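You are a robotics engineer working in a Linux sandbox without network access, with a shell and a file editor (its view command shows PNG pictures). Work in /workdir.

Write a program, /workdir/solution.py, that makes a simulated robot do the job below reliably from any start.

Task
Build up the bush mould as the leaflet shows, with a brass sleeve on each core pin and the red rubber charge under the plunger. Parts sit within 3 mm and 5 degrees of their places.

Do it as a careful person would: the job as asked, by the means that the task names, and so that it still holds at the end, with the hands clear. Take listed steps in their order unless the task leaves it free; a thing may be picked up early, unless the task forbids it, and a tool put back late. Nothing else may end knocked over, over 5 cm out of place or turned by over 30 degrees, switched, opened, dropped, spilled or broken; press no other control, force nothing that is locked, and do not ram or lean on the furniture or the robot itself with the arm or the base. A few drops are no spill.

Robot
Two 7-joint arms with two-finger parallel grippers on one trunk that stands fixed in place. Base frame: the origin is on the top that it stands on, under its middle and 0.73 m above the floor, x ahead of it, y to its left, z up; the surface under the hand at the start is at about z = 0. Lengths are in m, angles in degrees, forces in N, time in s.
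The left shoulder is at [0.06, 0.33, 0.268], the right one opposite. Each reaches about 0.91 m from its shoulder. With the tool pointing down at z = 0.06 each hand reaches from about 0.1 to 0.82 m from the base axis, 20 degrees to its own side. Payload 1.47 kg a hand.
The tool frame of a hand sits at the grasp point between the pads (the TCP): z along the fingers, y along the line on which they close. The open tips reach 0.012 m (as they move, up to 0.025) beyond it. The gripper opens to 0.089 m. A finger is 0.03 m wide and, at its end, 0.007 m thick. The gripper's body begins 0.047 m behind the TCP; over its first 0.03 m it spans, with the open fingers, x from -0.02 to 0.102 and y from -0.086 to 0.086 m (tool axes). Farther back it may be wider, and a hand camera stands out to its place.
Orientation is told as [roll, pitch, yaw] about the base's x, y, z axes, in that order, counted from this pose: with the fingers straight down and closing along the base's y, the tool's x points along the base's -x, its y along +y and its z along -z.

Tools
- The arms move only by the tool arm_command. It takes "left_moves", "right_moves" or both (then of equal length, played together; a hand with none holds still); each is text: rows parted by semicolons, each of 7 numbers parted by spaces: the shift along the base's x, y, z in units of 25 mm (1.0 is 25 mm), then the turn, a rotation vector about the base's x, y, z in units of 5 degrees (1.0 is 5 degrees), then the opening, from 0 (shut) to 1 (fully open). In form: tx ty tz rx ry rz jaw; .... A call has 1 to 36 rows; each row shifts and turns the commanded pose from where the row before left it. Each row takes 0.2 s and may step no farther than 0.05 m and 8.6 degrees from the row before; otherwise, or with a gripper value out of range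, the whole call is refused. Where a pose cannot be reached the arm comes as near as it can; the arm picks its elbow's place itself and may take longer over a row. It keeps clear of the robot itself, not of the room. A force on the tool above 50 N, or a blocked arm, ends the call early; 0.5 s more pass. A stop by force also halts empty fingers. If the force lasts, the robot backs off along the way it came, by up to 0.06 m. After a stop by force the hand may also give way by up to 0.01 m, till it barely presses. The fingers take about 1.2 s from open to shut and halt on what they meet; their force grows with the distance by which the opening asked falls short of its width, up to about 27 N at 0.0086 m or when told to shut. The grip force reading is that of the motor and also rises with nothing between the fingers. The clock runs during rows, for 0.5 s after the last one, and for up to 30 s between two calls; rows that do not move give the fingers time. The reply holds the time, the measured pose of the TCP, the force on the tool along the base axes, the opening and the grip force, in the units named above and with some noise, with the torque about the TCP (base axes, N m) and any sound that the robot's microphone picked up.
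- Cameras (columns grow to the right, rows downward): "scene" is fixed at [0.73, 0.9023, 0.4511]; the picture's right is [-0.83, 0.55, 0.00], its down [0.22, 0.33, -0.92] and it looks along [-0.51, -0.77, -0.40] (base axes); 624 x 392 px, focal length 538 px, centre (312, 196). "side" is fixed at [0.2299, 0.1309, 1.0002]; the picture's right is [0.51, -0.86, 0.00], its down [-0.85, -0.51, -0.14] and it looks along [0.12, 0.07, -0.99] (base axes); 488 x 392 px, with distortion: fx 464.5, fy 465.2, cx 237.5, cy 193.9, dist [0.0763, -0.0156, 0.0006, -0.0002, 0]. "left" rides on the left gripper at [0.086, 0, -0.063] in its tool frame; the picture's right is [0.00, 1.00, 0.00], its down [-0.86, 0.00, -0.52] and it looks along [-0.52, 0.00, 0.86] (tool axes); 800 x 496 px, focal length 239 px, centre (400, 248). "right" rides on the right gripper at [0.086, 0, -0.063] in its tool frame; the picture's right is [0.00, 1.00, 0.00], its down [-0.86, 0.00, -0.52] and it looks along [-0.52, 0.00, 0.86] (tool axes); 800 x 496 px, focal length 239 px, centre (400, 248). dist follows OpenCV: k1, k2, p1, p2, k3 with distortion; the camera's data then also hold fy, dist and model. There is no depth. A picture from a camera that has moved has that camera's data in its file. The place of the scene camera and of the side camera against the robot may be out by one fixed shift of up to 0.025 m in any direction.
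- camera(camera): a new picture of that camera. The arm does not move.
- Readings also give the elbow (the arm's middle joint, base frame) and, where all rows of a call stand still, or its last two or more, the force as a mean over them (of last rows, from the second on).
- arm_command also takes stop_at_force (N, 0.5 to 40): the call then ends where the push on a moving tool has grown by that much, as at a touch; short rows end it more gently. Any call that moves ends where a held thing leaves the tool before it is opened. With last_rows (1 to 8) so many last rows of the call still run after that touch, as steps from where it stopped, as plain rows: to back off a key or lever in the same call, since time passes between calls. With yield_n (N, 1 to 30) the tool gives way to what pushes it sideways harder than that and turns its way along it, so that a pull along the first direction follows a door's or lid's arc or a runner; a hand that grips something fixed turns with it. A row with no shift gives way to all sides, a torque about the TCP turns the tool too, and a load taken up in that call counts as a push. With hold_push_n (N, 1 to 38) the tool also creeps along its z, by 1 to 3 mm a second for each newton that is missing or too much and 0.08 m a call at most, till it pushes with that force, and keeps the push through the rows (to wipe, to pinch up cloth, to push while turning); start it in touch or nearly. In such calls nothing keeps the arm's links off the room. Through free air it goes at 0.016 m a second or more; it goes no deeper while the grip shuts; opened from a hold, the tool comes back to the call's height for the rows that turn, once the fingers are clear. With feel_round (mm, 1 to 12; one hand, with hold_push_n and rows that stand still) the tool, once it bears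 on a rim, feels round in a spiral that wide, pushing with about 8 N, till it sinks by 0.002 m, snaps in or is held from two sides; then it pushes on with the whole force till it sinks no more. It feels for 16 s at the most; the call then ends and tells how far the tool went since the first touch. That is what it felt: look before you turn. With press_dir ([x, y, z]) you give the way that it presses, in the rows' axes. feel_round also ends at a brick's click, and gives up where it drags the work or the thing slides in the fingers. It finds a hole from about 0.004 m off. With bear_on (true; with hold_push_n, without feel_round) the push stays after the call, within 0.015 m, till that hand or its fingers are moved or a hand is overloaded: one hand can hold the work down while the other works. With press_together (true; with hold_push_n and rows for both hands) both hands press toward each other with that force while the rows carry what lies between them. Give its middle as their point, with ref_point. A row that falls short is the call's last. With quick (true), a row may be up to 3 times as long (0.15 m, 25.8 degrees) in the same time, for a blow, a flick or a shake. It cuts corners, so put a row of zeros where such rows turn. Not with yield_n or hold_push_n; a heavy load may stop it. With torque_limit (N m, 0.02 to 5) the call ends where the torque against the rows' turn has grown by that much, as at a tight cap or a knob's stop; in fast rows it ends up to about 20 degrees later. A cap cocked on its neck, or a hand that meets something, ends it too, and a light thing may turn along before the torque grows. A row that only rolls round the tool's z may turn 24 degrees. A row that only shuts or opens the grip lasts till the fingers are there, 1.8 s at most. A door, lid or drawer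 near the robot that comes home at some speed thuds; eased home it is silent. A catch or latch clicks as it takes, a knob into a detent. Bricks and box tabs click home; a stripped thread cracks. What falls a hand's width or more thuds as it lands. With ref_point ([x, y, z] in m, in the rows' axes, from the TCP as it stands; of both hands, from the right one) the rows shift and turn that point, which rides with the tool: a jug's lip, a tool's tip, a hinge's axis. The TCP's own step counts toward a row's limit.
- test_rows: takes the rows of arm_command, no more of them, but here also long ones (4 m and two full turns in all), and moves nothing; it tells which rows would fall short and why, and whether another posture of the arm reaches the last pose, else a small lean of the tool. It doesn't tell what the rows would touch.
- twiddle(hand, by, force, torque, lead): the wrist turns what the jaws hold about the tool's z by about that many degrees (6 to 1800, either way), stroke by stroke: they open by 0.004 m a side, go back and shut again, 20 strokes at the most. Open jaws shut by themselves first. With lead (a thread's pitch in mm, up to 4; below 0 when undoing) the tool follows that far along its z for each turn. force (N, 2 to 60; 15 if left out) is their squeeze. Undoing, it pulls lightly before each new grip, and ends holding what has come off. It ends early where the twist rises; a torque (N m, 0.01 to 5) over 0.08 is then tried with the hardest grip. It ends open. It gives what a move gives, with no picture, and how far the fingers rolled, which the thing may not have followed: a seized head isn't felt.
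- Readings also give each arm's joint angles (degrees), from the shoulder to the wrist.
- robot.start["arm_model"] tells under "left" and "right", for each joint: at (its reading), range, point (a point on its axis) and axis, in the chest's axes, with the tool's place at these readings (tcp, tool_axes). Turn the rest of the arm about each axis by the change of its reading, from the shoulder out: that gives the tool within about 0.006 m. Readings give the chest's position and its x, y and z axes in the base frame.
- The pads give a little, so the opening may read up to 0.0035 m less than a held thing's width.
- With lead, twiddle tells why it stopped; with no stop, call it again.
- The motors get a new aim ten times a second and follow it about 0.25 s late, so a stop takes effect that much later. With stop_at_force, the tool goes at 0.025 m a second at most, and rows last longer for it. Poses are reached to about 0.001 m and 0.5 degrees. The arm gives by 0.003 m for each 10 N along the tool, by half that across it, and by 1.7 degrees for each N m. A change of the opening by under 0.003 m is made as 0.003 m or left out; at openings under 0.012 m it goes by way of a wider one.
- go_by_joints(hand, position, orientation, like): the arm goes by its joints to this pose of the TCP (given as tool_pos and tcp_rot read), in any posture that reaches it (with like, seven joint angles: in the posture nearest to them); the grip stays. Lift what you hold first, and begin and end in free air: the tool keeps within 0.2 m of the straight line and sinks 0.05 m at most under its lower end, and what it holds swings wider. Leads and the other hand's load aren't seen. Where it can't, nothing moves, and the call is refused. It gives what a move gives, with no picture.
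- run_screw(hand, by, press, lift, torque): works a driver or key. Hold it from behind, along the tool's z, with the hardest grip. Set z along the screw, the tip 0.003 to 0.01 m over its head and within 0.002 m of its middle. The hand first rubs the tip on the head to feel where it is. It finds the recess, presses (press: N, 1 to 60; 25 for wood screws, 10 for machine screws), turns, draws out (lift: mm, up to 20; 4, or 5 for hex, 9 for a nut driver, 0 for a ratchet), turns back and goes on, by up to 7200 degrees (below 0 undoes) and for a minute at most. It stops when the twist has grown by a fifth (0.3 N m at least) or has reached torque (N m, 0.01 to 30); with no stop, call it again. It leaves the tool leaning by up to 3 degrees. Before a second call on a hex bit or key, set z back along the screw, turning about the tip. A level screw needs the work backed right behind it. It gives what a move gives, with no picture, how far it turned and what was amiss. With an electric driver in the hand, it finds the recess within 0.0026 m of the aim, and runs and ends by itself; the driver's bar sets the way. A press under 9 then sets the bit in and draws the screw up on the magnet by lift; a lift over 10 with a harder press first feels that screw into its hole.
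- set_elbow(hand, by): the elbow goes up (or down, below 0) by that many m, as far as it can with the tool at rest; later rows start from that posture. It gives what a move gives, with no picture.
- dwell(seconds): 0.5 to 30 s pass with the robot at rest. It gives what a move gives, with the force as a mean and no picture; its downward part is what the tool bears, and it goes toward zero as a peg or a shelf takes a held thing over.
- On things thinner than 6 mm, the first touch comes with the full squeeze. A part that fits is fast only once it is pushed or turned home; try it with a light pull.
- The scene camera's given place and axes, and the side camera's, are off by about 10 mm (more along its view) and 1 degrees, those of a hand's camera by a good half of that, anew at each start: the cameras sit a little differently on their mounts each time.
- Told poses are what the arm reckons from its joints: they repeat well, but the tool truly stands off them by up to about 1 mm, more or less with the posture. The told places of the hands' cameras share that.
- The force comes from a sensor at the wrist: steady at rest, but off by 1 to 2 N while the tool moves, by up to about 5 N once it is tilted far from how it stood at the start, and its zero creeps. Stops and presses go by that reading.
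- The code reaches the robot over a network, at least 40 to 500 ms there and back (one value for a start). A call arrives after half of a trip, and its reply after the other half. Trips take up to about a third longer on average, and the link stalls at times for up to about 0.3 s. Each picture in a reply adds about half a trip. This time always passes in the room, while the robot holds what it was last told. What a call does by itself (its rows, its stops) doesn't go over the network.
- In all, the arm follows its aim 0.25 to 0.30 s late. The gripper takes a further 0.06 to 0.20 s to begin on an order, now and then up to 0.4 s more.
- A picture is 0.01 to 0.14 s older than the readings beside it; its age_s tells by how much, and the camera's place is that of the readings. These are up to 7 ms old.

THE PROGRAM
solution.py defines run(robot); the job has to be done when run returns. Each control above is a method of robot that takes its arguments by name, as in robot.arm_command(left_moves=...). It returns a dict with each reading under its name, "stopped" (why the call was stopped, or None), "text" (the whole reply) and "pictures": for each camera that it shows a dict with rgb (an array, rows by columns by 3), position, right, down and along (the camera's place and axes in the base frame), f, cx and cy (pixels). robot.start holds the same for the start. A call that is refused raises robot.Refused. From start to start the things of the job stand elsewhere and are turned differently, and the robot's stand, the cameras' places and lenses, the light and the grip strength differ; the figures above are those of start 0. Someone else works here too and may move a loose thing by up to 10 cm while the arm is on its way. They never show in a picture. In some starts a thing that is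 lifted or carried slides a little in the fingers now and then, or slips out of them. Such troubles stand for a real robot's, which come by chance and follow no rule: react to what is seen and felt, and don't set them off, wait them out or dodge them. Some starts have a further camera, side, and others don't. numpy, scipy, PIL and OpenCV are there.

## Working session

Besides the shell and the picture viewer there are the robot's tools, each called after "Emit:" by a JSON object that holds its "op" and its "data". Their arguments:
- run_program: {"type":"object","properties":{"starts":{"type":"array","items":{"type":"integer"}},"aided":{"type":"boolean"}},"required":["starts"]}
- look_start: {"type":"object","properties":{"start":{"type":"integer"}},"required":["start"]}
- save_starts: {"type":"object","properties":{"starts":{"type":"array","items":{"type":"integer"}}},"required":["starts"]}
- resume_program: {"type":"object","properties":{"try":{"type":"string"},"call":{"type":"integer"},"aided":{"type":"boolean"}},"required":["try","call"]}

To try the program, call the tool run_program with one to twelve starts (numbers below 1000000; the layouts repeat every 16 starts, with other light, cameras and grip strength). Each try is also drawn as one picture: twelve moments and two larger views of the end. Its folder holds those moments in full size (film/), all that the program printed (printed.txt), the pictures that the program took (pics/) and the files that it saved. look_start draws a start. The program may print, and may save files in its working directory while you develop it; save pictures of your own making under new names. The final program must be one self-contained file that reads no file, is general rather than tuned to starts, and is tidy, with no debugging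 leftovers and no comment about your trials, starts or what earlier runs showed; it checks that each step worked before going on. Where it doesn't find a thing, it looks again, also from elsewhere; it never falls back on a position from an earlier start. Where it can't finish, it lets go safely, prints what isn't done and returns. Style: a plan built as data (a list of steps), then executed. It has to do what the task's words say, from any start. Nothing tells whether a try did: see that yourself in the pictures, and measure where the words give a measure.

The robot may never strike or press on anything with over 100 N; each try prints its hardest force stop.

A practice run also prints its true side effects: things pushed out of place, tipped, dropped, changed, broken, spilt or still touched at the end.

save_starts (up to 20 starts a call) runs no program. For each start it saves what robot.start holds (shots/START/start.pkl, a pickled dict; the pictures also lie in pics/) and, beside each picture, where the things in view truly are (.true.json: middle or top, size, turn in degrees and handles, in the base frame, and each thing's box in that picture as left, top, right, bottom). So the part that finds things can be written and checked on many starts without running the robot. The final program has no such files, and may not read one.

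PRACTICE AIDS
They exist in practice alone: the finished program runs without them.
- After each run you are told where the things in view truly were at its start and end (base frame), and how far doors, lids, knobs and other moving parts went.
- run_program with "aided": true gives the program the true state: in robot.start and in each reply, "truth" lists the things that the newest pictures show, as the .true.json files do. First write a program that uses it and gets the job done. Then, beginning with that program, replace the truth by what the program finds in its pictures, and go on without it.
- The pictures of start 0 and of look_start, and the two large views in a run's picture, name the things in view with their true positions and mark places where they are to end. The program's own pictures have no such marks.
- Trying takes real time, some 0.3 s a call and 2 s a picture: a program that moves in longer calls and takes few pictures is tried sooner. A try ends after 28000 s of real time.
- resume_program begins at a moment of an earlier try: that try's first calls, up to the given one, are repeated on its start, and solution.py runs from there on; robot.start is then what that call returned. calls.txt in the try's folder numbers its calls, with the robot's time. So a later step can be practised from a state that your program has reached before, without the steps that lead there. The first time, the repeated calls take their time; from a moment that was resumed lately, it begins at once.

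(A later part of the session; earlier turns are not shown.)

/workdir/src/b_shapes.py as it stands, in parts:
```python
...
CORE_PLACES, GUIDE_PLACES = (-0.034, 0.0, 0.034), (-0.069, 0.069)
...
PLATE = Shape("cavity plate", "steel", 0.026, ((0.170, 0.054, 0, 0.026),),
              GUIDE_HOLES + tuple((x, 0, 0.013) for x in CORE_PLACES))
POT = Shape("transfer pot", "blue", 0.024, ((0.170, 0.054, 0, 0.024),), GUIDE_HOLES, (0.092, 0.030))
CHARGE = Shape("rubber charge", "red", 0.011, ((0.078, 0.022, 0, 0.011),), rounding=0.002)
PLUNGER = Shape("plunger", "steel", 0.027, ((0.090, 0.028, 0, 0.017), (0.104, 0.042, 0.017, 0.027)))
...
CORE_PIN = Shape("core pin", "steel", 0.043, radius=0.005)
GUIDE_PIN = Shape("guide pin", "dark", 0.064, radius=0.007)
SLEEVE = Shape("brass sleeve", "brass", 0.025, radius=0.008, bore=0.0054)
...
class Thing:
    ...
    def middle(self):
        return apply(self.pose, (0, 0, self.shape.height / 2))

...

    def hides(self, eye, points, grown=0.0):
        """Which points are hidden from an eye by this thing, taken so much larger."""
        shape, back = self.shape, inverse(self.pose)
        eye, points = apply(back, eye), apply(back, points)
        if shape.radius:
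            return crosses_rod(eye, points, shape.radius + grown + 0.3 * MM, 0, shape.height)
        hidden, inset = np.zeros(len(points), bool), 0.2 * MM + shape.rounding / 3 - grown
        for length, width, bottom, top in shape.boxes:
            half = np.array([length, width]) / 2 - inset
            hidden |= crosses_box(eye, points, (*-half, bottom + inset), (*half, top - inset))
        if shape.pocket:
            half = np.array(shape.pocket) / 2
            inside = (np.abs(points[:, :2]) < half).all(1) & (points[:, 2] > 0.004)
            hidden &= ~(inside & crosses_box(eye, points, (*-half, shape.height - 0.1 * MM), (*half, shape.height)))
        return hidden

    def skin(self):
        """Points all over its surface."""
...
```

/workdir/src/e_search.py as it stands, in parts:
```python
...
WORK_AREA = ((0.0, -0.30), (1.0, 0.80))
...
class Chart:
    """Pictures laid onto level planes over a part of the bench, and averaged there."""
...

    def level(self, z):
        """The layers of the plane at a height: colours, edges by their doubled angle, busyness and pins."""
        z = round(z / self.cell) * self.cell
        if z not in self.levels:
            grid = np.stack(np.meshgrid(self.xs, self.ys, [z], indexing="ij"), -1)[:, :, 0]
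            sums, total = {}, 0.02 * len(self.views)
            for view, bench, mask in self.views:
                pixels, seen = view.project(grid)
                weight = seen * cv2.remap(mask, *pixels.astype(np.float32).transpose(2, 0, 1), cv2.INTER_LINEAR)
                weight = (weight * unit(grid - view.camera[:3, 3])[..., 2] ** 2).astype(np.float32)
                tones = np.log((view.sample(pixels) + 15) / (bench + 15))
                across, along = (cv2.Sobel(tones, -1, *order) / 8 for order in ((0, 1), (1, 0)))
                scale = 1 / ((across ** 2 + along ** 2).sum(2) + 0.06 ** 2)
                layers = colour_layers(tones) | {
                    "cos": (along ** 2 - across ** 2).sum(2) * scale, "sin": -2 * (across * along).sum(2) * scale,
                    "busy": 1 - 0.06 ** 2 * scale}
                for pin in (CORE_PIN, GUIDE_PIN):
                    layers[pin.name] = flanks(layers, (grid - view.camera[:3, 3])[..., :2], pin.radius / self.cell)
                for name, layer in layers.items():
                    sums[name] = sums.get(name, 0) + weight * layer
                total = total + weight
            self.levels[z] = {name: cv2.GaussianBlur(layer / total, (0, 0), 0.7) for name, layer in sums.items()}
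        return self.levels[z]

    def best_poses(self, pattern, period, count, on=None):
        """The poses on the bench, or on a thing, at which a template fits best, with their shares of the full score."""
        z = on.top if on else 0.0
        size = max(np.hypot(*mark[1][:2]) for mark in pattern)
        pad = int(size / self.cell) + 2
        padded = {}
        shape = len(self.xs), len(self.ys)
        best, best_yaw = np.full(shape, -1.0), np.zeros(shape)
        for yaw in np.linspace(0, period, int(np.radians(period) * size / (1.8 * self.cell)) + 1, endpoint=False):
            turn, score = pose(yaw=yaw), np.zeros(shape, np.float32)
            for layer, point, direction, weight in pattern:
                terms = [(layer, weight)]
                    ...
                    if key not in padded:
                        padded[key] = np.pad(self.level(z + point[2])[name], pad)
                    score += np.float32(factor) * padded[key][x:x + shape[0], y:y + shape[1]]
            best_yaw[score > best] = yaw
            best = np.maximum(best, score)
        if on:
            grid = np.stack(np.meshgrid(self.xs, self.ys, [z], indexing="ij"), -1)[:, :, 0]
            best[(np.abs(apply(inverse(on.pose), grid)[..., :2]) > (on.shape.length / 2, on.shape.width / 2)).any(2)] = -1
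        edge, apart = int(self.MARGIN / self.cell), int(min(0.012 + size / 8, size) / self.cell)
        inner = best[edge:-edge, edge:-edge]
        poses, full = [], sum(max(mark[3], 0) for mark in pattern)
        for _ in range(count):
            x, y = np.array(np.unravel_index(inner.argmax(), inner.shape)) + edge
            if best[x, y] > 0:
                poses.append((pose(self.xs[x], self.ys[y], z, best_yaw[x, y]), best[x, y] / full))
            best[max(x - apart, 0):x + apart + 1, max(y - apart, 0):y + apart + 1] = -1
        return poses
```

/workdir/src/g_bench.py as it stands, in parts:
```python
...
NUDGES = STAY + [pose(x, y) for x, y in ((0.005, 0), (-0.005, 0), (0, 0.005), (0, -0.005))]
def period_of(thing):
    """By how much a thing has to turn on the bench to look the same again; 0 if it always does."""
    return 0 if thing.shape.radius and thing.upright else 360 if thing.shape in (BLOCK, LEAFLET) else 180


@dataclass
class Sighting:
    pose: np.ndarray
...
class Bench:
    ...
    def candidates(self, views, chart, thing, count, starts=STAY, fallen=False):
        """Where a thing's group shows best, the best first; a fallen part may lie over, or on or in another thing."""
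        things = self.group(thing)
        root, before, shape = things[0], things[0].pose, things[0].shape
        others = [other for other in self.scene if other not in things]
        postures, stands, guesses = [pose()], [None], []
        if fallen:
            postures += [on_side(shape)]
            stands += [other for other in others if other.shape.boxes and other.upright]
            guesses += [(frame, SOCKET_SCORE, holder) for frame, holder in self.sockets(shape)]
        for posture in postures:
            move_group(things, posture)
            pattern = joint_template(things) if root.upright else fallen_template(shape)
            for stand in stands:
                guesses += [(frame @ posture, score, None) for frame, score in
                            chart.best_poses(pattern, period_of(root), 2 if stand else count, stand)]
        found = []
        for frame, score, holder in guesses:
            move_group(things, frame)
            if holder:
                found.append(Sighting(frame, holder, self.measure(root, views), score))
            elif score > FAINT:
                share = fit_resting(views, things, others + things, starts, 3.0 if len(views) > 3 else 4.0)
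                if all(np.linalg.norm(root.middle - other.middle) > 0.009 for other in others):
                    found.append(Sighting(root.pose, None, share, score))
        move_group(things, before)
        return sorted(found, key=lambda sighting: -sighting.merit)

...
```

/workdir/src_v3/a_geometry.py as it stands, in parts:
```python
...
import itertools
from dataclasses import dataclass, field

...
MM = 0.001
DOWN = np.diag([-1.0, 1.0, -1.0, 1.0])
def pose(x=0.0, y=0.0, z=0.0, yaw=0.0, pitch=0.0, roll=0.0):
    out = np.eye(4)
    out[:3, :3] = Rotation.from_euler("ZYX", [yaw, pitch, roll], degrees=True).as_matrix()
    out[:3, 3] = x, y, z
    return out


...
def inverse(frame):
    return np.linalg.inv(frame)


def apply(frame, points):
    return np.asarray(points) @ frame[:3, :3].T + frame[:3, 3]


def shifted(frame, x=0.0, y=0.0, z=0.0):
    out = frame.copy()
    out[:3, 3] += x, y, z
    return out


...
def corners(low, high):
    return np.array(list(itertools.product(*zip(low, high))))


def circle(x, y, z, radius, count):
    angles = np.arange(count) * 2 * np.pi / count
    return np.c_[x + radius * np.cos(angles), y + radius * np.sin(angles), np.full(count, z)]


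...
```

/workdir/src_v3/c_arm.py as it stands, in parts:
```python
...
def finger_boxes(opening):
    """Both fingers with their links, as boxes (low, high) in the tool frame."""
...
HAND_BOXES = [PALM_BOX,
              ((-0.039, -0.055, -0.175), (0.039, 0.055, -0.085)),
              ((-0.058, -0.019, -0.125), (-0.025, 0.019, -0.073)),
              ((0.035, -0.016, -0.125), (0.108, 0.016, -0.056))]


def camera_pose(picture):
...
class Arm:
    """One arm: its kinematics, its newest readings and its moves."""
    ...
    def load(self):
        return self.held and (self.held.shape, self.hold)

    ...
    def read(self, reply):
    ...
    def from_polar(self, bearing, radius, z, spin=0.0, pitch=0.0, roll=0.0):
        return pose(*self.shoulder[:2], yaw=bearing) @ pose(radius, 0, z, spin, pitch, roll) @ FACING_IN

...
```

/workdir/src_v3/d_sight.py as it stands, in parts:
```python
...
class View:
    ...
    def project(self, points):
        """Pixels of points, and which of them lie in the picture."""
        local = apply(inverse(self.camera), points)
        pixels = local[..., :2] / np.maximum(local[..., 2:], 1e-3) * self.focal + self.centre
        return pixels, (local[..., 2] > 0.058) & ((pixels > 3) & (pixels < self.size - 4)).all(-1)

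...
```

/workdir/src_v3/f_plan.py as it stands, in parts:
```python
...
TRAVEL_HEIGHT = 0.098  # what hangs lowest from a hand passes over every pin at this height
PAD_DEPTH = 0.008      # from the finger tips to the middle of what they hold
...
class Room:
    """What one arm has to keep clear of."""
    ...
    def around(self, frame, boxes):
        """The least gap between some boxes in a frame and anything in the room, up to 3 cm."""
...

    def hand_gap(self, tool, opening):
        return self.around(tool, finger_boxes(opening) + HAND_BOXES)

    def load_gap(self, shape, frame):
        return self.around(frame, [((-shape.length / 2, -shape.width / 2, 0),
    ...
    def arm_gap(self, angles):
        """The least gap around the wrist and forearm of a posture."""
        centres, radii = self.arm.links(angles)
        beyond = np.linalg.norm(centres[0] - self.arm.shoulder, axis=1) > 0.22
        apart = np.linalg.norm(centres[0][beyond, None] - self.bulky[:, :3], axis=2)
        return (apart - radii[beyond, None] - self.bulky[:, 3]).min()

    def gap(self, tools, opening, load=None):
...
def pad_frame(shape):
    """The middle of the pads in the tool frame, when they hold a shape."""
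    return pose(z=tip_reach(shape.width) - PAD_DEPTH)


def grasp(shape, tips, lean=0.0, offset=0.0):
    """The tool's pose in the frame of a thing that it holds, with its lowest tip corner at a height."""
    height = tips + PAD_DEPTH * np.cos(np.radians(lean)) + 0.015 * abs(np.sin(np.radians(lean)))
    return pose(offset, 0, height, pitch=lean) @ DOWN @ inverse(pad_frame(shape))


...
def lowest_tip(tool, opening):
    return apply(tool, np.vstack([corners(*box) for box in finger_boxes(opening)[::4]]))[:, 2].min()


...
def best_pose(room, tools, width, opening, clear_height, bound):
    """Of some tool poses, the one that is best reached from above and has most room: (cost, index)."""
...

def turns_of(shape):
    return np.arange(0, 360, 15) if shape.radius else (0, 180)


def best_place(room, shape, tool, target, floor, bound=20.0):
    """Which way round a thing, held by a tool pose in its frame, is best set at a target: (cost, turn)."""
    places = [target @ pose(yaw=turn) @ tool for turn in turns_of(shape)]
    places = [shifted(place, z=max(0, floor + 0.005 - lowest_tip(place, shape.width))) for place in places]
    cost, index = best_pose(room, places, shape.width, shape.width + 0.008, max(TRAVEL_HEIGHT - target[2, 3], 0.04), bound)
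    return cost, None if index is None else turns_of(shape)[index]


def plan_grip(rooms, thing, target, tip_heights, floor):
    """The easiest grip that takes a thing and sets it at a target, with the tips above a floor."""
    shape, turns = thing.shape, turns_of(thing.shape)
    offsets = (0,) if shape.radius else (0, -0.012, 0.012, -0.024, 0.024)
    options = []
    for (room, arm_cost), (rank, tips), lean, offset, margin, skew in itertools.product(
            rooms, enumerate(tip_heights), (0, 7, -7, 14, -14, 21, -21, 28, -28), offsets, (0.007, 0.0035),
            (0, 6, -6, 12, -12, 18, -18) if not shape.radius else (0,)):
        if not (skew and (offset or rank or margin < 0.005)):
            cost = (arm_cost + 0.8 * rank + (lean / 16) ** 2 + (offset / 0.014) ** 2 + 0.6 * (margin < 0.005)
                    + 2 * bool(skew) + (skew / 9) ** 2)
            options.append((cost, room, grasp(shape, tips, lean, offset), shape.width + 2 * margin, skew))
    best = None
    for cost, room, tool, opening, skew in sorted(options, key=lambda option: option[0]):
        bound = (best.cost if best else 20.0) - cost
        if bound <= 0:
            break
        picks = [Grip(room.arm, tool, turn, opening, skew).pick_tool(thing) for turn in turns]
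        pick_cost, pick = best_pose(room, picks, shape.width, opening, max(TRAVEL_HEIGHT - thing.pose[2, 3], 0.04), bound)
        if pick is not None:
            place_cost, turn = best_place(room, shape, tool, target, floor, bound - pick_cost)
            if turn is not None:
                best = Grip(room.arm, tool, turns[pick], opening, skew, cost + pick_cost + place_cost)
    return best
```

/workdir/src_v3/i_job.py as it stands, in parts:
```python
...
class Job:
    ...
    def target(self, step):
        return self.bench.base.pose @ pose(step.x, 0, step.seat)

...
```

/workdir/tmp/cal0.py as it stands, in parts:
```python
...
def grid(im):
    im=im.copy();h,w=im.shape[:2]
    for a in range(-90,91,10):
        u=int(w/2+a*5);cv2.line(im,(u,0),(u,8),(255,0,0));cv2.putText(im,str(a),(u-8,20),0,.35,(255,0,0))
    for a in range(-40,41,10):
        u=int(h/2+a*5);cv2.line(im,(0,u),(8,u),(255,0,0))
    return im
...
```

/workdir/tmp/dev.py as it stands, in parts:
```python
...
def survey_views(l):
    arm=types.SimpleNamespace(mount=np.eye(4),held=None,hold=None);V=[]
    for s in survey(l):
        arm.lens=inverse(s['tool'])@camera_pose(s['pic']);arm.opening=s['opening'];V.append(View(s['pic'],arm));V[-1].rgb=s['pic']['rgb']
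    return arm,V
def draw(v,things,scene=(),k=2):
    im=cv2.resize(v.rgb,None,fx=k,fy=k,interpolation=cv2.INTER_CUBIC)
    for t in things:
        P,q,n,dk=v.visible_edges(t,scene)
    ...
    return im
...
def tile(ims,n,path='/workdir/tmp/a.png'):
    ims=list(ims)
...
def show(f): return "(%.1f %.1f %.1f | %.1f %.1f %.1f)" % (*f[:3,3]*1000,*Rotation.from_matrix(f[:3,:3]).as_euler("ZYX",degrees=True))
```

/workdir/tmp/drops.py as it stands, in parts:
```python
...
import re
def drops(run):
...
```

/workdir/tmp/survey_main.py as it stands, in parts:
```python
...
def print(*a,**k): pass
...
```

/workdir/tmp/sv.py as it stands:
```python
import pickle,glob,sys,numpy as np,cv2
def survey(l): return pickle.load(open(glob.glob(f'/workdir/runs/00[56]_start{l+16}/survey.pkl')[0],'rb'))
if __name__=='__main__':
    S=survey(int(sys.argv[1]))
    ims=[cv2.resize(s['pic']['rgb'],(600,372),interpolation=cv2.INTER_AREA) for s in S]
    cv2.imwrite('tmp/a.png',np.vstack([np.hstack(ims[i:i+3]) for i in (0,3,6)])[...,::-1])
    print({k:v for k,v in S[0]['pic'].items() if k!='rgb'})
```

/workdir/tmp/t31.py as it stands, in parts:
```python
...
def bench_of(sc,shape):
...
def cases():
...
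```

```bash
cd /workdir && cat > tmp/t32.py <<'E'
exec(open('/workdir/tmp/t31.py').read().split("if __name__")[0])
want=[tuple(a.split(':')) for a in sys.argv[1:]];ims=[]
for run,i,n,(x,y),views,sc,old,tt in cases():
    ks=[int(w[2]) for w in want if w[:2]==(run[9:],str(i))]
    if not ks: continue
    b,th=bench_of(sc+old,SH[n])
    ch=Chart(views,((x-.2,y-.2),(x+.2,y+.2)),0.0015 if th.shape.radius else 0.002)
    F=b.candidates(views,ch,th,4,NUDGES,True)
    for k in ks:
        th.pose=F[k].pose if k>=0 else tt.pose
        for v in views:
            p=(v.project(th.middle[None])[0][0]*3).astype(int).clip(0,[2400,1488])
            ims.append(cv2.copyMakeBorder(draw(v,[th],b.things,3),110,110,110,110,0)[p[1]:p[1]+220,p[0]:p[0]+220])
tile(ims,6)
E
python tmp/t32.py 2:18:0 2:18:-1 2:39:0 2:39:1 6:18:0 6:39:0 6:39:1 6:60:0 6:60:1 2:32:0
```

```text
Traceback (most recent call last):
  File "/workdir/tmp/t32.py", line 1, in <module>
    exec(open('/workdir/tmp/t31.py').read().split("if __name__")[0])
    ~~~~^^^^^^^^^^^^^^^^^^^^^^^^^^^^^^^^^^^^^^^^^^^^^^^^^^^^^^^^^^^^
  File "<string>", line 1
    exec(open('/workdir/tmp/drops.py').read().split("
                                                    ^
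SyntaxError: unterminated string literal (detected at line 1)
```

View /workdir/tmp/a.png

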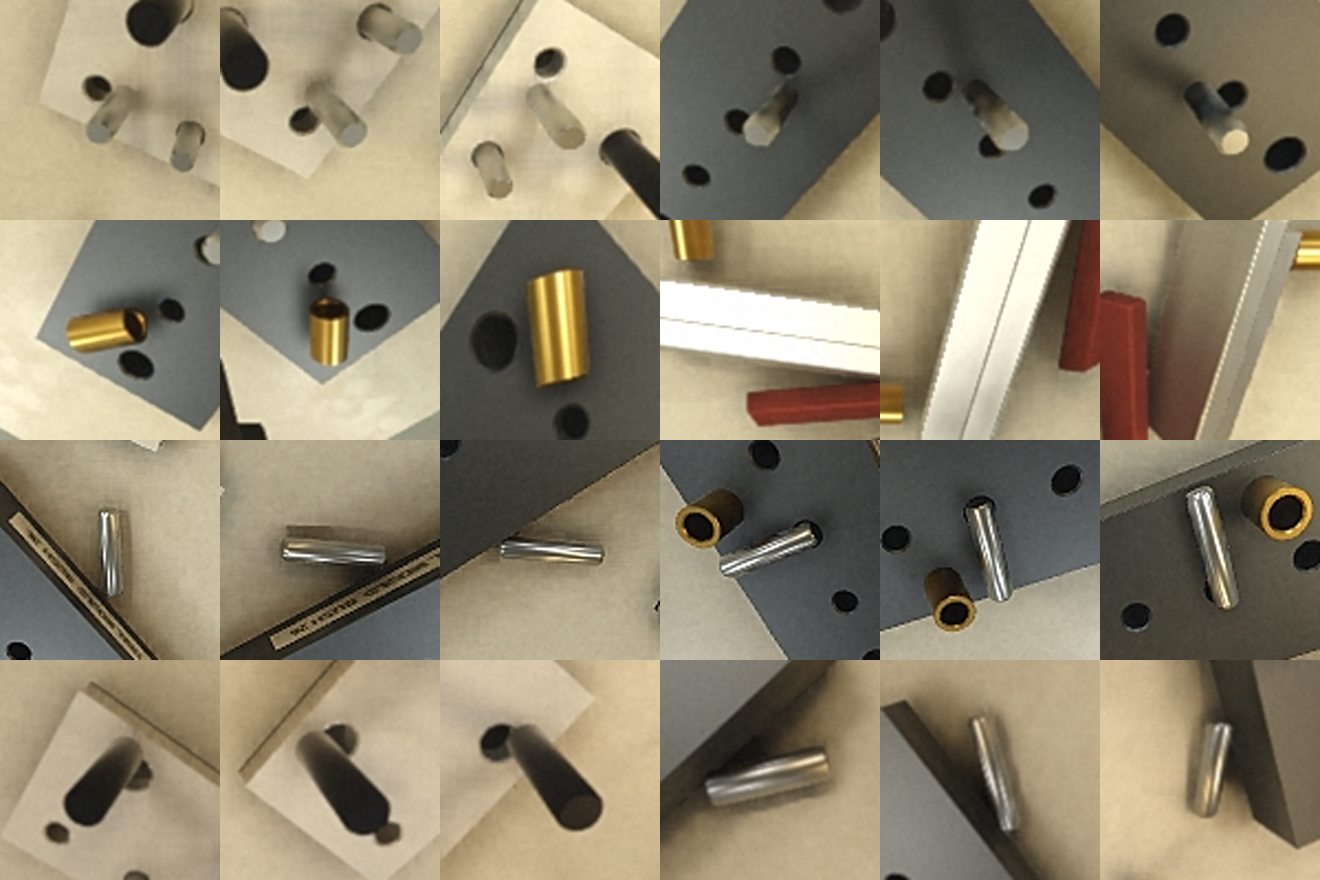

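```bash
cd /workdir && sed -i '1s/.*/exec(open("\/workdir\/tmp\/t31.py").read().rsplit("if __name__",1)[0])/' tmp/t32.py && python tmp/t32.py 2:18:0 2:18:-1 2:39:0 2:39:1 6:18:0 6:39:0 6:39:1 6:60:0 6:60:1 2:32:0 && echo ok
```

```text
ok
```

View /workdir/tmp/a.png

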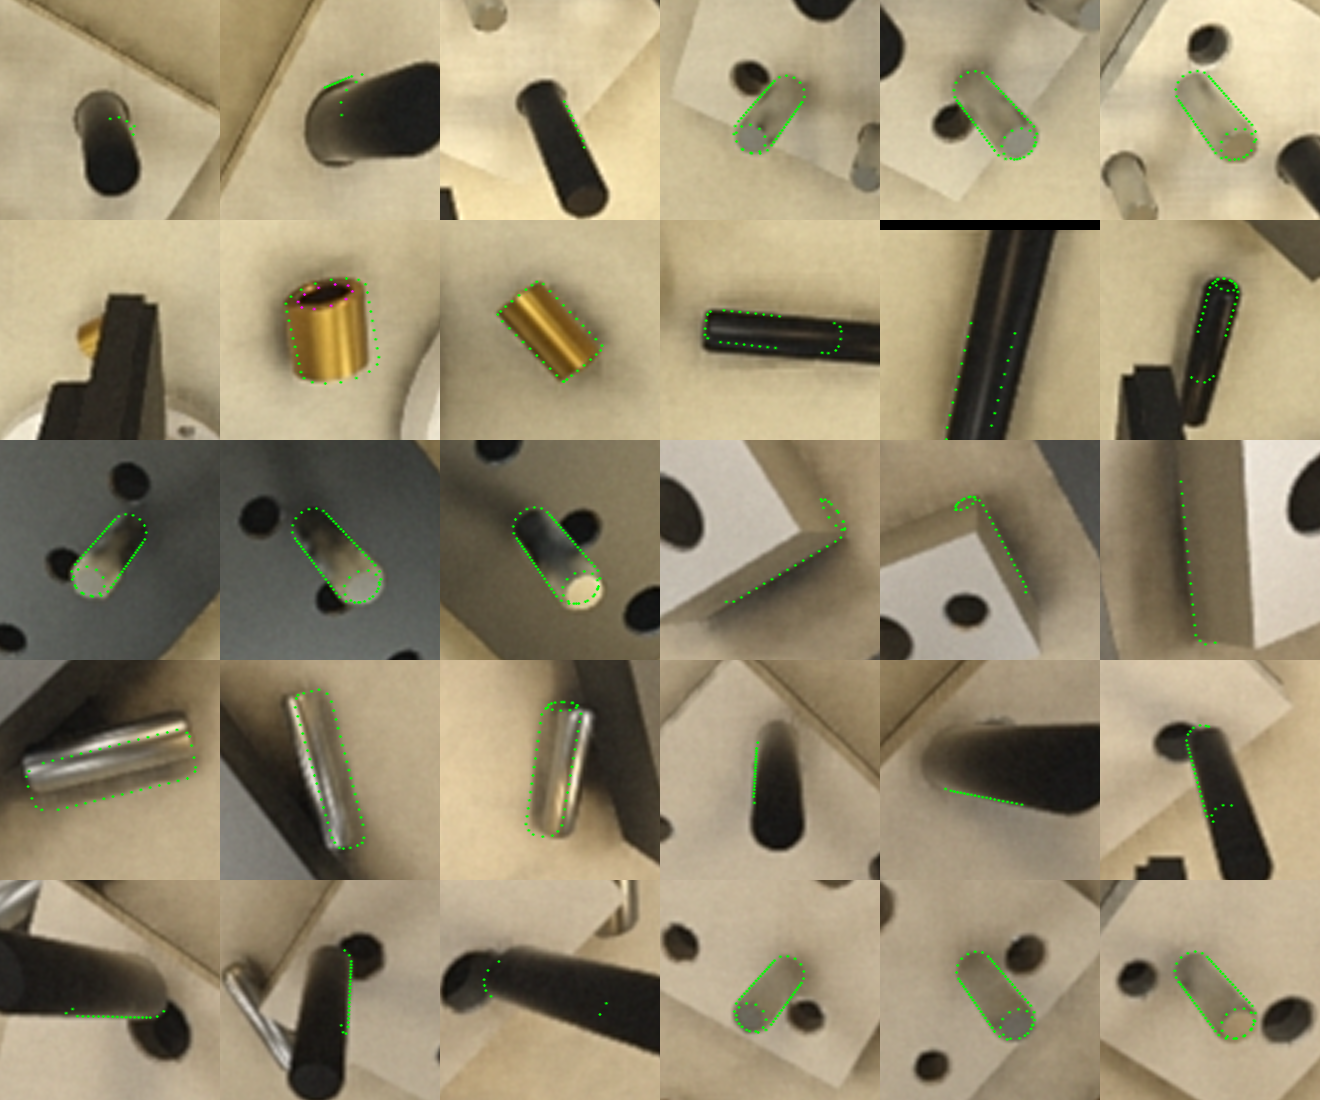

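```bash
cd /workdir && python - <<'E'
p='src/b_shapes.py';s=open(p).read()
s=s.replace('''    def hides(self, eye''','''    def contains(self, points, grown=0.0):
        shape, local = self.shape, apply(inverse(self.pose), points)
        aside = (np.linalg.norm(local[..., :2], axis=-1) - shape.radius if shape.radius else
                 (np.abs(local[..., :2]) - (shape.length / 2, shape.width / 2)).max(-1))
        return (aside < grown) & (local[..., 2] > 0) & (local[..., 2] < shape.height)

    def hides(self, eye''')
open(p,'w').write(s)
p='src/e_search.py';s=open(p).read()
s=s.replace('''    def best_poses(self, pattern, period, count, on=None):
        """The poses on the bench, or on a thing, at which a template fits best, with their shares of the full score."""
        z = on.top if on else 0.0
''','''    def best_poses(self, pattern, period, count, z=0.0, solids=()):
        """The free poses at a height at which a template fits best, each with its share of the full score."""
''')
a=s.index('        if on:\n');b=s.index('        edge, apart')
s=s[:a]+'''        if solids:
            best[np.any([thing.contains(self.grid(z + 0.004), 0.003) for thing in solids], 0)] = -1
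        if z:
            best[~np.any([thing.contains(self.grid(z - 0.001)) for thing in solids], 0)] = -1
'''+s[b:]
s=s.replace('''    def level(self, z):''','''    def grid(self, z):
        return np.stack(np.meshgrid(self.xs, self.ys, [z], indexing="ij"), -1)[:, :, 0]

    def level(self, z):''')
s=s.replace('''            grid = np.stack(np.meshgrid(self.xs, self.ys, [z], indexing="ij"), -1)[:, :, 0]
            sums, total = {}, 0.02 * len(self.views)
''','''            grid, sums, total = self.grid(z), {}, 0.02 * len(self.views)
''')
open(p,'w').write(s)
p='src/g_bench.py';s=open(p).read()
s=s.replace('''        postures, stands, guesses = [pose()], [None], []
''','''        solids = [other for other in others if other is not self.leaflet]
        postures, levels, guesses = [pose()], {0.0}, []
''')
s=s.replace('''            stands += [other for other in others if other.shape.boxes and other.upright]
''','''            levels |= {round(other.top, 3) for other in solids if other.shape.boxes}
''')
s=s.replace('''            for stand in stands:
                guesses += [(frame @ posture, score, None) for frame, score in
                            chart.best_poses(pattern, period_of(root), 2 if stand else count, stand)]
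''','''            for z in levels:
                guesses += [(frame @ posture, score, None) for frame, score in
                            chart.best_poses(pattern, period_of(root), 2 if z else count, z, solids)]
''')
s=s.replace('''                if all(np.linalg.norm(root.middle - other.middle) > 0.009 for other in others):
''','''                if not any(other.contains(root.skin(), -0.003).any() or other.contains(root.middle) for other in solids):
''')
open(p,'w').write(s)
E
python tmp/t31.py
```

```text
Traceback (most recent call last):
  File "/workdir/tmp/t31.py", line 28, in <module>
    F=b.candidates(views,ch,th,4,NUDGES,True)
  File "/workdir/src/g_bench.py", line 79, in candidates
    chart.best_poses(pattern, period_of(root), 2 if z else count, z, solids)]
    ~~~~~~~~~~~~~~~~^^^^^^^^^^^^^^^^^^^^^^^^^^^^^^^^^^^^^^^^^^^^^^^^^^^^^^^^
  File "/workdir/src/e_search.py", line 176, in best_poses
    best[np.any([thing.contains(self.grid(z + 0.004), 0.003) for thing in solids], 0)] = -1
                 ~~~~~~~~~~~~~~^^^^^^^^^^^^^^^^^^^^^^^^^^^^^
  File "/workdir/src/b_shapes.py", line 160, in contains
    (np.abs(local[..., :2]) - (shape.length / 2, shape.width / 2)).max(-1))
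                               ^^^^^^^^^^^^
  File "/workdir/src/b_shapes.py", line 23, in length
    return 2 * self.radius or self.boxes[-1][0]
                              ~~~~~~~~~~^^^^
IndexError: tuple index out of range
```

```bash
cd /workdir && sed -i 's/solids = \[other for other in others if other is not self.leaflet\]/solids = [other for other in others if other.shape is not LEAFLET]/' src/g_bench.py && python tmp/t31.py
```

```text
2 18 core pi ('u', 40, 2) 1u(0.66*0.34) 156l(0.49*0.39) 104u(0.38*0.44) 14s
2 25 guide p ('l', 6, 109) 1l(0.77*0.75) 25l(0.44*0.38) 9l(0.46*0.35) 15s
2 32 brass s ('l', 6, 156) 1l(0.59*0.63) 8u(0.34*0.64) 133l(0.51*0.27) 10s
2 39 core pi ('u', 50, 2) 1u(0.61*0.34) 125l(0.48*0.30) 24l(0.34*0.33) 15s
2 46 brass s ('l', 35, 84) 2l(0.73*0.59) 7u(0.46*0.59) 206l(0.54*0.27) 12s
2 53 guide p ('l', 7, 445) 599l(0.42*0.35) 641l(0.36*0.33) 371l(0.42*0.28) 12s
2 60 core pi ('u', 40, 2) 205u(0.49*0.34) 52l(0.37*0.37) 186l(0.43*0.31) 15s
2 67 brass s ('l', 6, 148) 3l(0.56*0.51) 8u(0.34*0.48) 231l(0.53*0.29) 12s
2 74 rubber  ('l', 28, 9) 200l(0.39*0.58) 210l(0.39*0.54) 141l(0.31*0.57) 11s
2 81 plunger ('l', 17, 25) 183u(0.25*0.51) 173u(0.18*0.51) 81l(0.21*0.41) 15s
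2 88 transfe ('u', 12, 10) 1u(0.84*0.86) 29u(0.32*0.53) 22u(0.28*0.55) 17s
4 18 core pi ('l', 5, 29) 0l(0.67*0.40) 162l(0.43*0.35) 117l(0.30*0.39) 14s
4 24 guide p ('u', 36, 6) 2uS(0.76*0.60) 14u(0.50*0.44) 14u(0.46*0.48) 15s
4 31 brass s ('l', 6, 308) 257l(0.44*0.25) 261l(0.37*0.22) 279u(0.26*0.22) 11s
4 38 core pi ('l', 4, 18) 4l(0.67*0.41) 130l(0.39*0.39) 117l(0.39*0.26) 13s
4 45 brass s ('u', 41, 1) 1u(0.83*0.59) 6l(0.42*0.36) 13u(0.45*0.26) 13s
4 52 guide p ('u', 50, 8) 0u(0.79*0.68) 56uS(0.75*0.60) 17uS(0.52*0.60) 18s
4 59 core pi ('l', 33, 20) 147uS(0.27*0.60) 157l(0.40*0.37) 91u(0.41*0.30) 15s
4 66 brass s ('u', 41, 5) 1u(0.83*0.50) 5l(0.61*0.24) 193u(0.17*0.24) 13s
4 73 rubber  ('u', 6, 15) 1u(0.94*0.78) 82l(0.54*0.65) 103l(0.53*0.61) 8s
4 80 plunger ('l', 18, 18) 0l(0.59*0.52) 6u(0.34*0.56) 10u(0.32*0.51) 11s
4 87 transfe ('u', 65, 2) 252l(0.34*0.39) 22l(0.31*0.34) 197l(0.23*0.22) 18s
6 18 core pi ('u', 50, 2) 116l(0.41*0.42) 137l(0.36*0.31) 206l(0.34*0.33) 16s
6 25 guide p ('u', 50, 4) 2u(0.77*0.63) 31l(0.46*0.37) 99u(0.40*0.39) 16s
6 32 brass s ('l', 6, 104) 2l(0.77*0.57) 13u(0.33*0.46) 81l(0.47*0.29) 12s
6 39 core pi ('l', 5, 100) 6l(0.60*0.42) 77u(0.37*0.45) 128l(0.36*0.40) 14s
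6 46 brass s ('l', 6, 12) 2l(0.71*0.63) 8u(0.40*0.61) 213l(0.25*0.26) 11s
6 53 guide p ('l', 7, 94) 2l(0.74*0.68) 300l(0.55*0.42) 235l(0.56*0.29) 17s
6 60 core pi ('l', 33, 249) 262uS(0.26*0.60) 154l(0.46*0.31) 221uS(0.21*0.60) 12s
6 67 brass s ('l', 6, 62) 2l(0.81*0.64) 8u(0.37*0.70) 198l(0.50*0.29) 9s
6 74 rubber  ('u', 6, 9) 2u(0.93*0.84) 208l(0.53*0.57) 223l(0.48*0.47) 8s
6 81 plunger ('u', 14, 11) 2u(0.64*0.73) 190u(0.32*0.42) 19u(0.21*0.58) 13s
```

```bash
cd /workdir && python - <<'E'
p='src/b_shapes.py';s=open(p).read()
s=s.replace('''        return (aside < grown) & (local[..., 2] > 0) & (local[..., 2] < shape.height)
''','''        return np.maximum(aside, np.abs(local[..., 2] - shape.height / 2) - shape.height / 2) < grown
''')
open(p,'w').write(s)
E
python tmp/t31.py core; python tmp/t31.py plunger
```

```text
2 18 core pi ('u', 40, 2) 1u(0.66*0.34) 156l(0.49*0.39) 1u(0.65*0.26) 13s
2 39 core pi ('u', 50, 2) 1u(0.61*0.34) 2u(0.56*0.34) 125l(0.48*0.30) 12s
2 60 core pi ('u', 40, 2) 1u(0.74*0.59) 1u(0.74*0.40) 205u(0.49*0.34) 13s
4 18 core pi ('l', 5, 29) 0l(0.67*0.40) 162l(0.43*0.35) 265l(0.41*0.29) 13s
4 38 core pi ('l', 4, 18) 4l(0.67*0.41) 130l(0.39*0.39) 117l(0.40*0.29) 12s
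4 59 core pi ('l', 33, 20) 2l(0.65*0.46) 3l(0.60*0.45) 147uS(0.27*0.60) 13s
6 18 core pi ('u', 50, 2) 2u(0.67*0.30) 116l(0.41*0.42) 171l(0.42*0.36) 14s
6 39 core pi ('l', 5, 100) 6l(0.60*0.42) 137u(0.51*0.38) 77u(0.37*0.45) 13s
6 60 core pi ('l', 33, 249) 248u(0.67*0.44) 262uS(0.26*0.60) 154l(0.46*0.31) 12s
2 81 plunger ('l', 17, 25) 183u(0.25*0.51) 187u(0.22*0.43) 173u(0.18*0.51) 13s
4 80 plunger ('l', 18, 18) 0l(0.59*0.52) 6u(0.34*0.56) 10u(0.32*0.51) 10s
6 81 plunger ('u', 14, 11) 2u(0.64*0.73) 196l(0.34*0.47) 190u(0.32*0.42) 13s
```

```bash
cd /workdir/src && mv i_job.py j_job.py && mv h_hands.py i_hands.py && mv g_bench.py h_bench.py && mv f_plan.py g_plan.py && mv e_search.py f_search.py && mv d_sight.py e_sight.py && mv c_arm.py d_arm.py && sed -i 's/\[a-g\]_/[a-h]_/' ../tmp/dev.py && cat > c_steps.py <<'E'
# ---------------------------------------------------------------------------------------------------
# The plan: the leaflet's steps in their order
# ---------------------------------------------------------------------------------------------------

@dataclass(frozen=True)
class Step:
    title: str
    shape: Shape
    x: float      # its place along the base
    seat: float   # the height of its underside once it is home
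    mouth: float  # the height of its underside when it first meets the mould
    floor: float  # the height of the face that the fingers have to stay above
    tips: tuple   # how far down the part the fingers may reach, the best first
    follows_pot: float = 0.0  # the share of the pot's play on its guide pins that its place goes along with

    @property
    def hides_mould(self):
        """Whether the part is so large that the camera can't see the mould past it."""
        return self.shape.length > 0.1


PLAN = ([Step(f"core pin {n}", CORE_PIN, x, 0.010, 0.028, 0.028, (0.027,)) for n, x in enumerate(CORE_PLACES, 1)]
        + [Step(f"sleeve {n}", SLEEVE, x, 0.028, 0.053, 0.028, (0.009, 0.013)) for n, x in enumerate(CORE_PLACES, 1)]
        + [Step(f"guide pin {n}", GUIDE_PIN, x, 0.010, 0.028, 0.028, (0.044,)) for n, x in enumerate(GUIDE_PLACES, 1)]
        + [Step("cavity plate", PLATE, 0, 0.028, 0.074, 0.028, (0.009, 0.014)),
           Step("transfer pot", POT, 0, 0.054, 0.074, 0.054, (0.008, 0.013)),
           Step("rubber charge", CHARGE, 0, 0.060, 0.078, 0.078, (0.005,), follows_pot=0.5),
           Step("plunger", PLUNGER, 0, 0.071, 0.078, 0.078, (0.014,), follows_pot=0.8)])
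TOLERANCE, TURN_TOLERANCE = 0.003, 5.0


E
python - <<'E'
p='g_plan.py';s=open(p).read()
s=s.replace('''    def hand_gap(self, tool, opening):
        return self.around(tool, finger_boxes(opening) + HAND_BOXES)
''','''    def hand_gap(self, tool, opening):
        over_bench = apply(tool, HAND_CORNERS)[:, 2].min()
        return min(over_bench, self.around(tool, finger_boxes(opening) + HAND_BOXES))
''')
s=s.replace('''        return (apart - radii[beyond, None] - self.bulky[:, 3]).min()
''','''        return min((apart - radii[beyond, None] - self.bulky[:, 3]).min(), (centres[0, :, 2] - radii).min())
''')
a=s.index('@dataclass\nclass Grip');b=s.index('def best_pose')
s=s[:a]+'''def turns_of(shape):
    """The turns about the upright that leave a thing looking the same."""
    return [pose(yaw=yaw) for yaw in (range(0, 360, 15) if shape.radius else (0, 180))]


@dataclass
class Grip:
    grasp: np.ndarray        # the tool in the thing's frame
    opening: float
    cost: float
    skew: float = 0.0        # a sideways lean at the pick only, for the farthest reach
    arm: Arm = None
    turn: np.ndarray = None  # which way round the thing is taken

    def pick_tool(self, thing):
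        pads = pad_frame(thing.shape)
        return thing.pose @ self.turn @ self.grasp @ pads @ pose(roll=self.skew) @ inverse(pads)


def upright_grips(shape, tip_heights, skews=(0,)):
    offsets = (0,) if shape.radius else (0, -0.012, 0.012, -0.024, 0.024)
    return [Grip(grasp(shape, tips, lean, offset), shape.width + 2 * margin,
                 0.8 * rank + (lean / 16) ** 2 + (offset / 0.014) ** 2 + 0.6 * (margin < 0.005) + (skew / 9) ** 2, skew)
            for (rank, tips), lean, offset, margin, skew in itertools.product(
                enumerate(tip_heights), (0, 7, -7, 14, -14, 21, -21, 28, -28), offsets, (0.007, 0.0035), skews)
            if not (skew and (offset or rank or margin < 0.005))]


def lying_grips(shape):
    """Slanting grips that take a lying rod with the pads' corners, so that it can be stood up."""
    grips = []
    for lean, margin, along in itertools.product((30, 38, 45, 52, 60, -30, -38, -45, -52, -60),
                                                 (0.013, 0.008, 0.004), (0, 0.012, -0.012)):
        slant = np.radians(90 - abs(lean))
        offset = np.sign(lean) * (1.2 * MM + PAD_DEPTH * np.cos(slant) + 0.015 * np.sin(slant) - shape.radius)
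        tips = max(shape.height / 2 - 0.016, 0.002) + along
        if 0.002 <= tips <= max(shape.height - 0.024, 0.002):
            grips.append(Grip(grasp(shape, tips, lean, offset), shape.width + 2 * margin,
                              ((abs(lean) - 40) / 15) ** 2 + 100 * (0.013 - margin) + 50 * abs(along)))
    return grips


'''+s[b:]
a=s.index('def turns_of(shape):\n    return np.arange')
s=s[:a]+'''def best_place(room, shape, tool, target, floor, bound=20.0):
    """Which way round a thing, held by a tool pose in its frame, is best set at a target: (cost, turn)."""
    turns = turns_of(shape)
    places = [target @ turn @ tool for turn in turns]
    places = [shifted(place, z=max(0, floor + 0.005 - lowest_tip(place, shape.width))) for place in places]
    cost, index = best_pose(room, places, shape.width, shape.width + 0.008, max(TRAVEL_HEIGHT - target[2, 3], 0.04), bound)
    return cost, None if index is None else turns[index]


def plan_grip(rooms, thing, grips, target=None, floor=0.0):
    """The easiest of some grips that takes a thing and, if there is a target, sets it there with the tips above a floor."""
    shape, turns, best = thing.shape, turns_of(thing.shape), None
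    if not thing.upright:
        turns = [end @ pose(yaw=yaw) for end in (pose(), pose(z=shape.height, roll=180)) for yaw in (0, 180)]
    options = [(arm_cost + grip.cost, room, grip) for room, arm_cost in rooms for grip in grips]
    for cost, room, grip in sorted(options, key=lambda option: option[0]):
        bound = (best.cost if best else 20.0) - cost
        if bound <= 0:
            break
        picks = [replace(grip, turn=turn).pick_tool(thing) for turn in turns]
        pick_cost, pick = best_pose(room, picks, shape.width, grip.opening, max(TRAVEL_HEIGHT - thing.middle[2], 0.04), bound)
        if pick is None:
            continue
        place_cost, turn = (0, pose()) if target is None else best_place(room, shape, grip.grasp, target, floor, bound - pick_cost)
        if turn is not None:
            best = replace(grip, cost=cost + pick_cost + place_cost, arm=room.arm, turn=turns[pick])
    return best


'''
open(p,'w').write(s)
p='a_geometry.py';s=open(p).read()
s=s.replace('import dataclass, field','import dataclass, field, replace');open(p,'w').write(s)
p='d_arm.py';s=open(p).read()
s=s.replace('''              ((0.035, -0.016, -0.125), (0.108, 0.016, -0.056))]
''','''              ((0.035, -0.016, -0.125), (0.108, 0.016, -0.056))]
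HAND_CORNERS = np.vstack([corners(*box) for box in HAND_BOXES])
''');open(p,'w').write(s)
E
cd .. && cat > tmp/t33.py <<'E'
exec(open("/workdir/tmp/t31.py").read().rsplit("if __name__",1)[0])
st=pickle.load(open('/workdir/shots/0/start.pkl','rb'));rb=types.SimpleNamespace(start=st)
L,Rr=Arm(rb,'left'),Arm(rb,'right')
for a,pk in ((L,(65,.3,.4)),(Rr,(-15,.26,.4))): a.tool=a.from_polar(*pk);a.angles=a.postures(a.tool)[0][0]
for run,i,n,(x,y),views,sc,old,tt in cases():
    if tt is None or tt.upright or not tt.shape.radius: continue
    rooms=[(Room(a,(L,Rr),sc),c) for a,c in ((L,0),(Rr,1.2))];t0=time.time()
    g=plan_grip(rooms,tt,lying_grips(tt.shape))
    near=min(np.linalg.norm(o.skin()[:,None,:2]-tt.skin()[None,:,:2],axis=2).min() for o in sc)
    print(run[9:],i,n,tt.middle,'near %.0f'%(near*1000),g and (g.arm.name,round(g.cost,2),show(g.grasp@DOWN),round(g.opening,3),show(g.pick_tool(tt)@DOWN)),'%.1fs'%(time.time()-t0))
E
python tmp/t33.py
```

```text
2 25 guide pin [0.279 0.224 0.007] near 6 ('left', np.float64(1.24), '(23.3 0.0 31.4 | 0.0 52.0 0.0)', 0.04, '(278.4 224.0 30.3 | 177.0 -38.0 0.0)') 0.4s
2 32 brass sleeve [0.155 0.29  0.007] near 69 None 0.4s
2 46 brass sleeve [0.233 0.405 0.035] near 1 ('left', np.float64(2.79), '(20.6 0.0 31.2 | 0.0 38.0 0.0)', 0.042, '(251.4 408.2 55.6 | -170.0 -52.0 0.0)') 0.5s
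2 53 guide pin [-0.081  0.219  0.007] near 280 ('left', np.float64(1.78), '(23.6 0.0 41.6 | 0.0 60.0 0.0)', 0.04, '(-90.1 222.1 30.6 | -19.0 -30.0 0.0)') 0.3s
2 67 brass sleeve [0.371 0.454 0.007] near 44 ('left', np.float64(0.34), '(-20.6 0.0 31.2 | 0.0 -38.0 0.0)', 0.042, '(386.7 443.8 27.6 | -33.0 52.0 0.0)') 0.0s
4 18 core pin [0.268 0.209 0.005] near 1 ('left', np.float64(1.27), '(-24.6 0.0 45.9 | 0.0 -45.0 0.0)', 0.036, '(254.0 189.0 29.6 | -125.0 45.0 0.0)') 0.2s
4 31 brass sleeve [0.33  0.58  0.007] near 90 ('left', np.float64(0.7), '(22.4 0.0 29.4 | 0.0 52.0 0.0)', 0.042, '(341.1 592.7 29.4 | -131.0 -38.0 0.0)') 0.1s
4 38 core pin [0.33  0.199 0.005] near 1 None 1.0s
4 59 core pin [0.254 0.286 0.033] near 0 ('left', np.float64(2.52), '(23.5 0.0 34.6 | 0.0 38.0 0.0)', 0.036, '(267.0 286.5 56.5 | -178.0 -52.0 0.0)') 0.8s
6 32 brass sleeve [ 0.689 -0.094  0.007] near 17 ('left', np.float64(0.35), '(-21.7 0.0 30.5 | 0.0 -45.0 0.0)', 0.042, '(687.7 -76.1 28.7 | 94.0 45.0 0.0)') 0.1s
6 39 core pin [ 0.526 -0.002  0.005] near 0 ('right', np.float64(3.5), '(-24.6 0.0 45.9 | 0.0 -45.0 0.0)', 0.018, '(503.5 7.5 29.6 | 157.0 45.0 0.0)') 0.9s
6 46 brass sleeve [ 0.516 -0.02   0.007] near 9 None 0.5s
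6 53 guide pin [0.508 0.129 0.007] near 21 ('left', np.float64(1.22), '(-21.6 0.0 45.1 | 0.0 -38.0 0.0)', 0.022, '(501.8 117.4 28.6 | -118.0 52.0 0.0)') 0.3s
6 60 core pin [0.584 0.066 0.033] near 0 ('left', np.float64(2.68), '(24.6 0.0 33.9 | 0.0 45.0 0.0)', 0.036, '(575.9 75.4 57.6 | -49.0 -45.0 0.0)') 1.0s
6 67 brass sleeve [0.295 0.096 0.007] near 6 ('right', np.float64(3.75), '(22.6 0.0 27.6 | 0.0 60.0 0.0)', 0.042, '(282.3 104.2 29.6 | -33.0 -30.0 0.0)') 0.5s
```

```bash
cd /workdir && python - <<'E'
p='src/f_search.py';s=open(p).read()
s=s.replace('''    def best_poses(''','''    def bare_spots(self):
        """Places 3 cm apart, each with the radius of the bare bench around it."""
        layers, every = self.level(0.0), int(0.03 / self.cell)
        bare = (layers["steel"] > 0.5) & (layers["busy"] < 0.3)
        radius = cv2.distanceTransform(bare.astype(np.uint8), cv2.DIST_L2, 3) * self.cell
        return np.dstack([self.grid(0.0)[..., :2], radius])[::every, ::every].reshape(-1, 3)

    def best_poses(''')
open(p,'w').write(s)
E
cat > tmp/t34.py <<'E'
exec(open('/workdir/tmp/dev.py').read())
M=pickle.load(open('/workdir/tmp/mounts.pkl','rb'));ims=[]
for l in range(16):
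    arm,V=survey_views(l);arm.mount=M[l]
    ch=Chart(V,WORK_AREA,0.0025);L=ch.level(0.)
    im=np.dstack([L['steel']*200]*3).clip(0,255).astype(np.uint8);im[L['busy']>0.3]=(255,120,0)
    im=np.ascontiguousarray(im)
    for x,y,r in ch.bare_spots():
        if r>0.04: cv2.circle(im,(int((y-ch.ys[0])/ch.cell),int((x-ch.xs[0])/ch.cell)),3,(0,0,255) if r>0.1 else (0,170,0),-1)
    ims.append(cv2.resize(im[::-1,::-1],None,fx=.62,fy=.62,interpolation=cv2.INTER_AREA))
tile(ims,4)
E
python tmp/t34.py && echo ok
```

```text
ok
```

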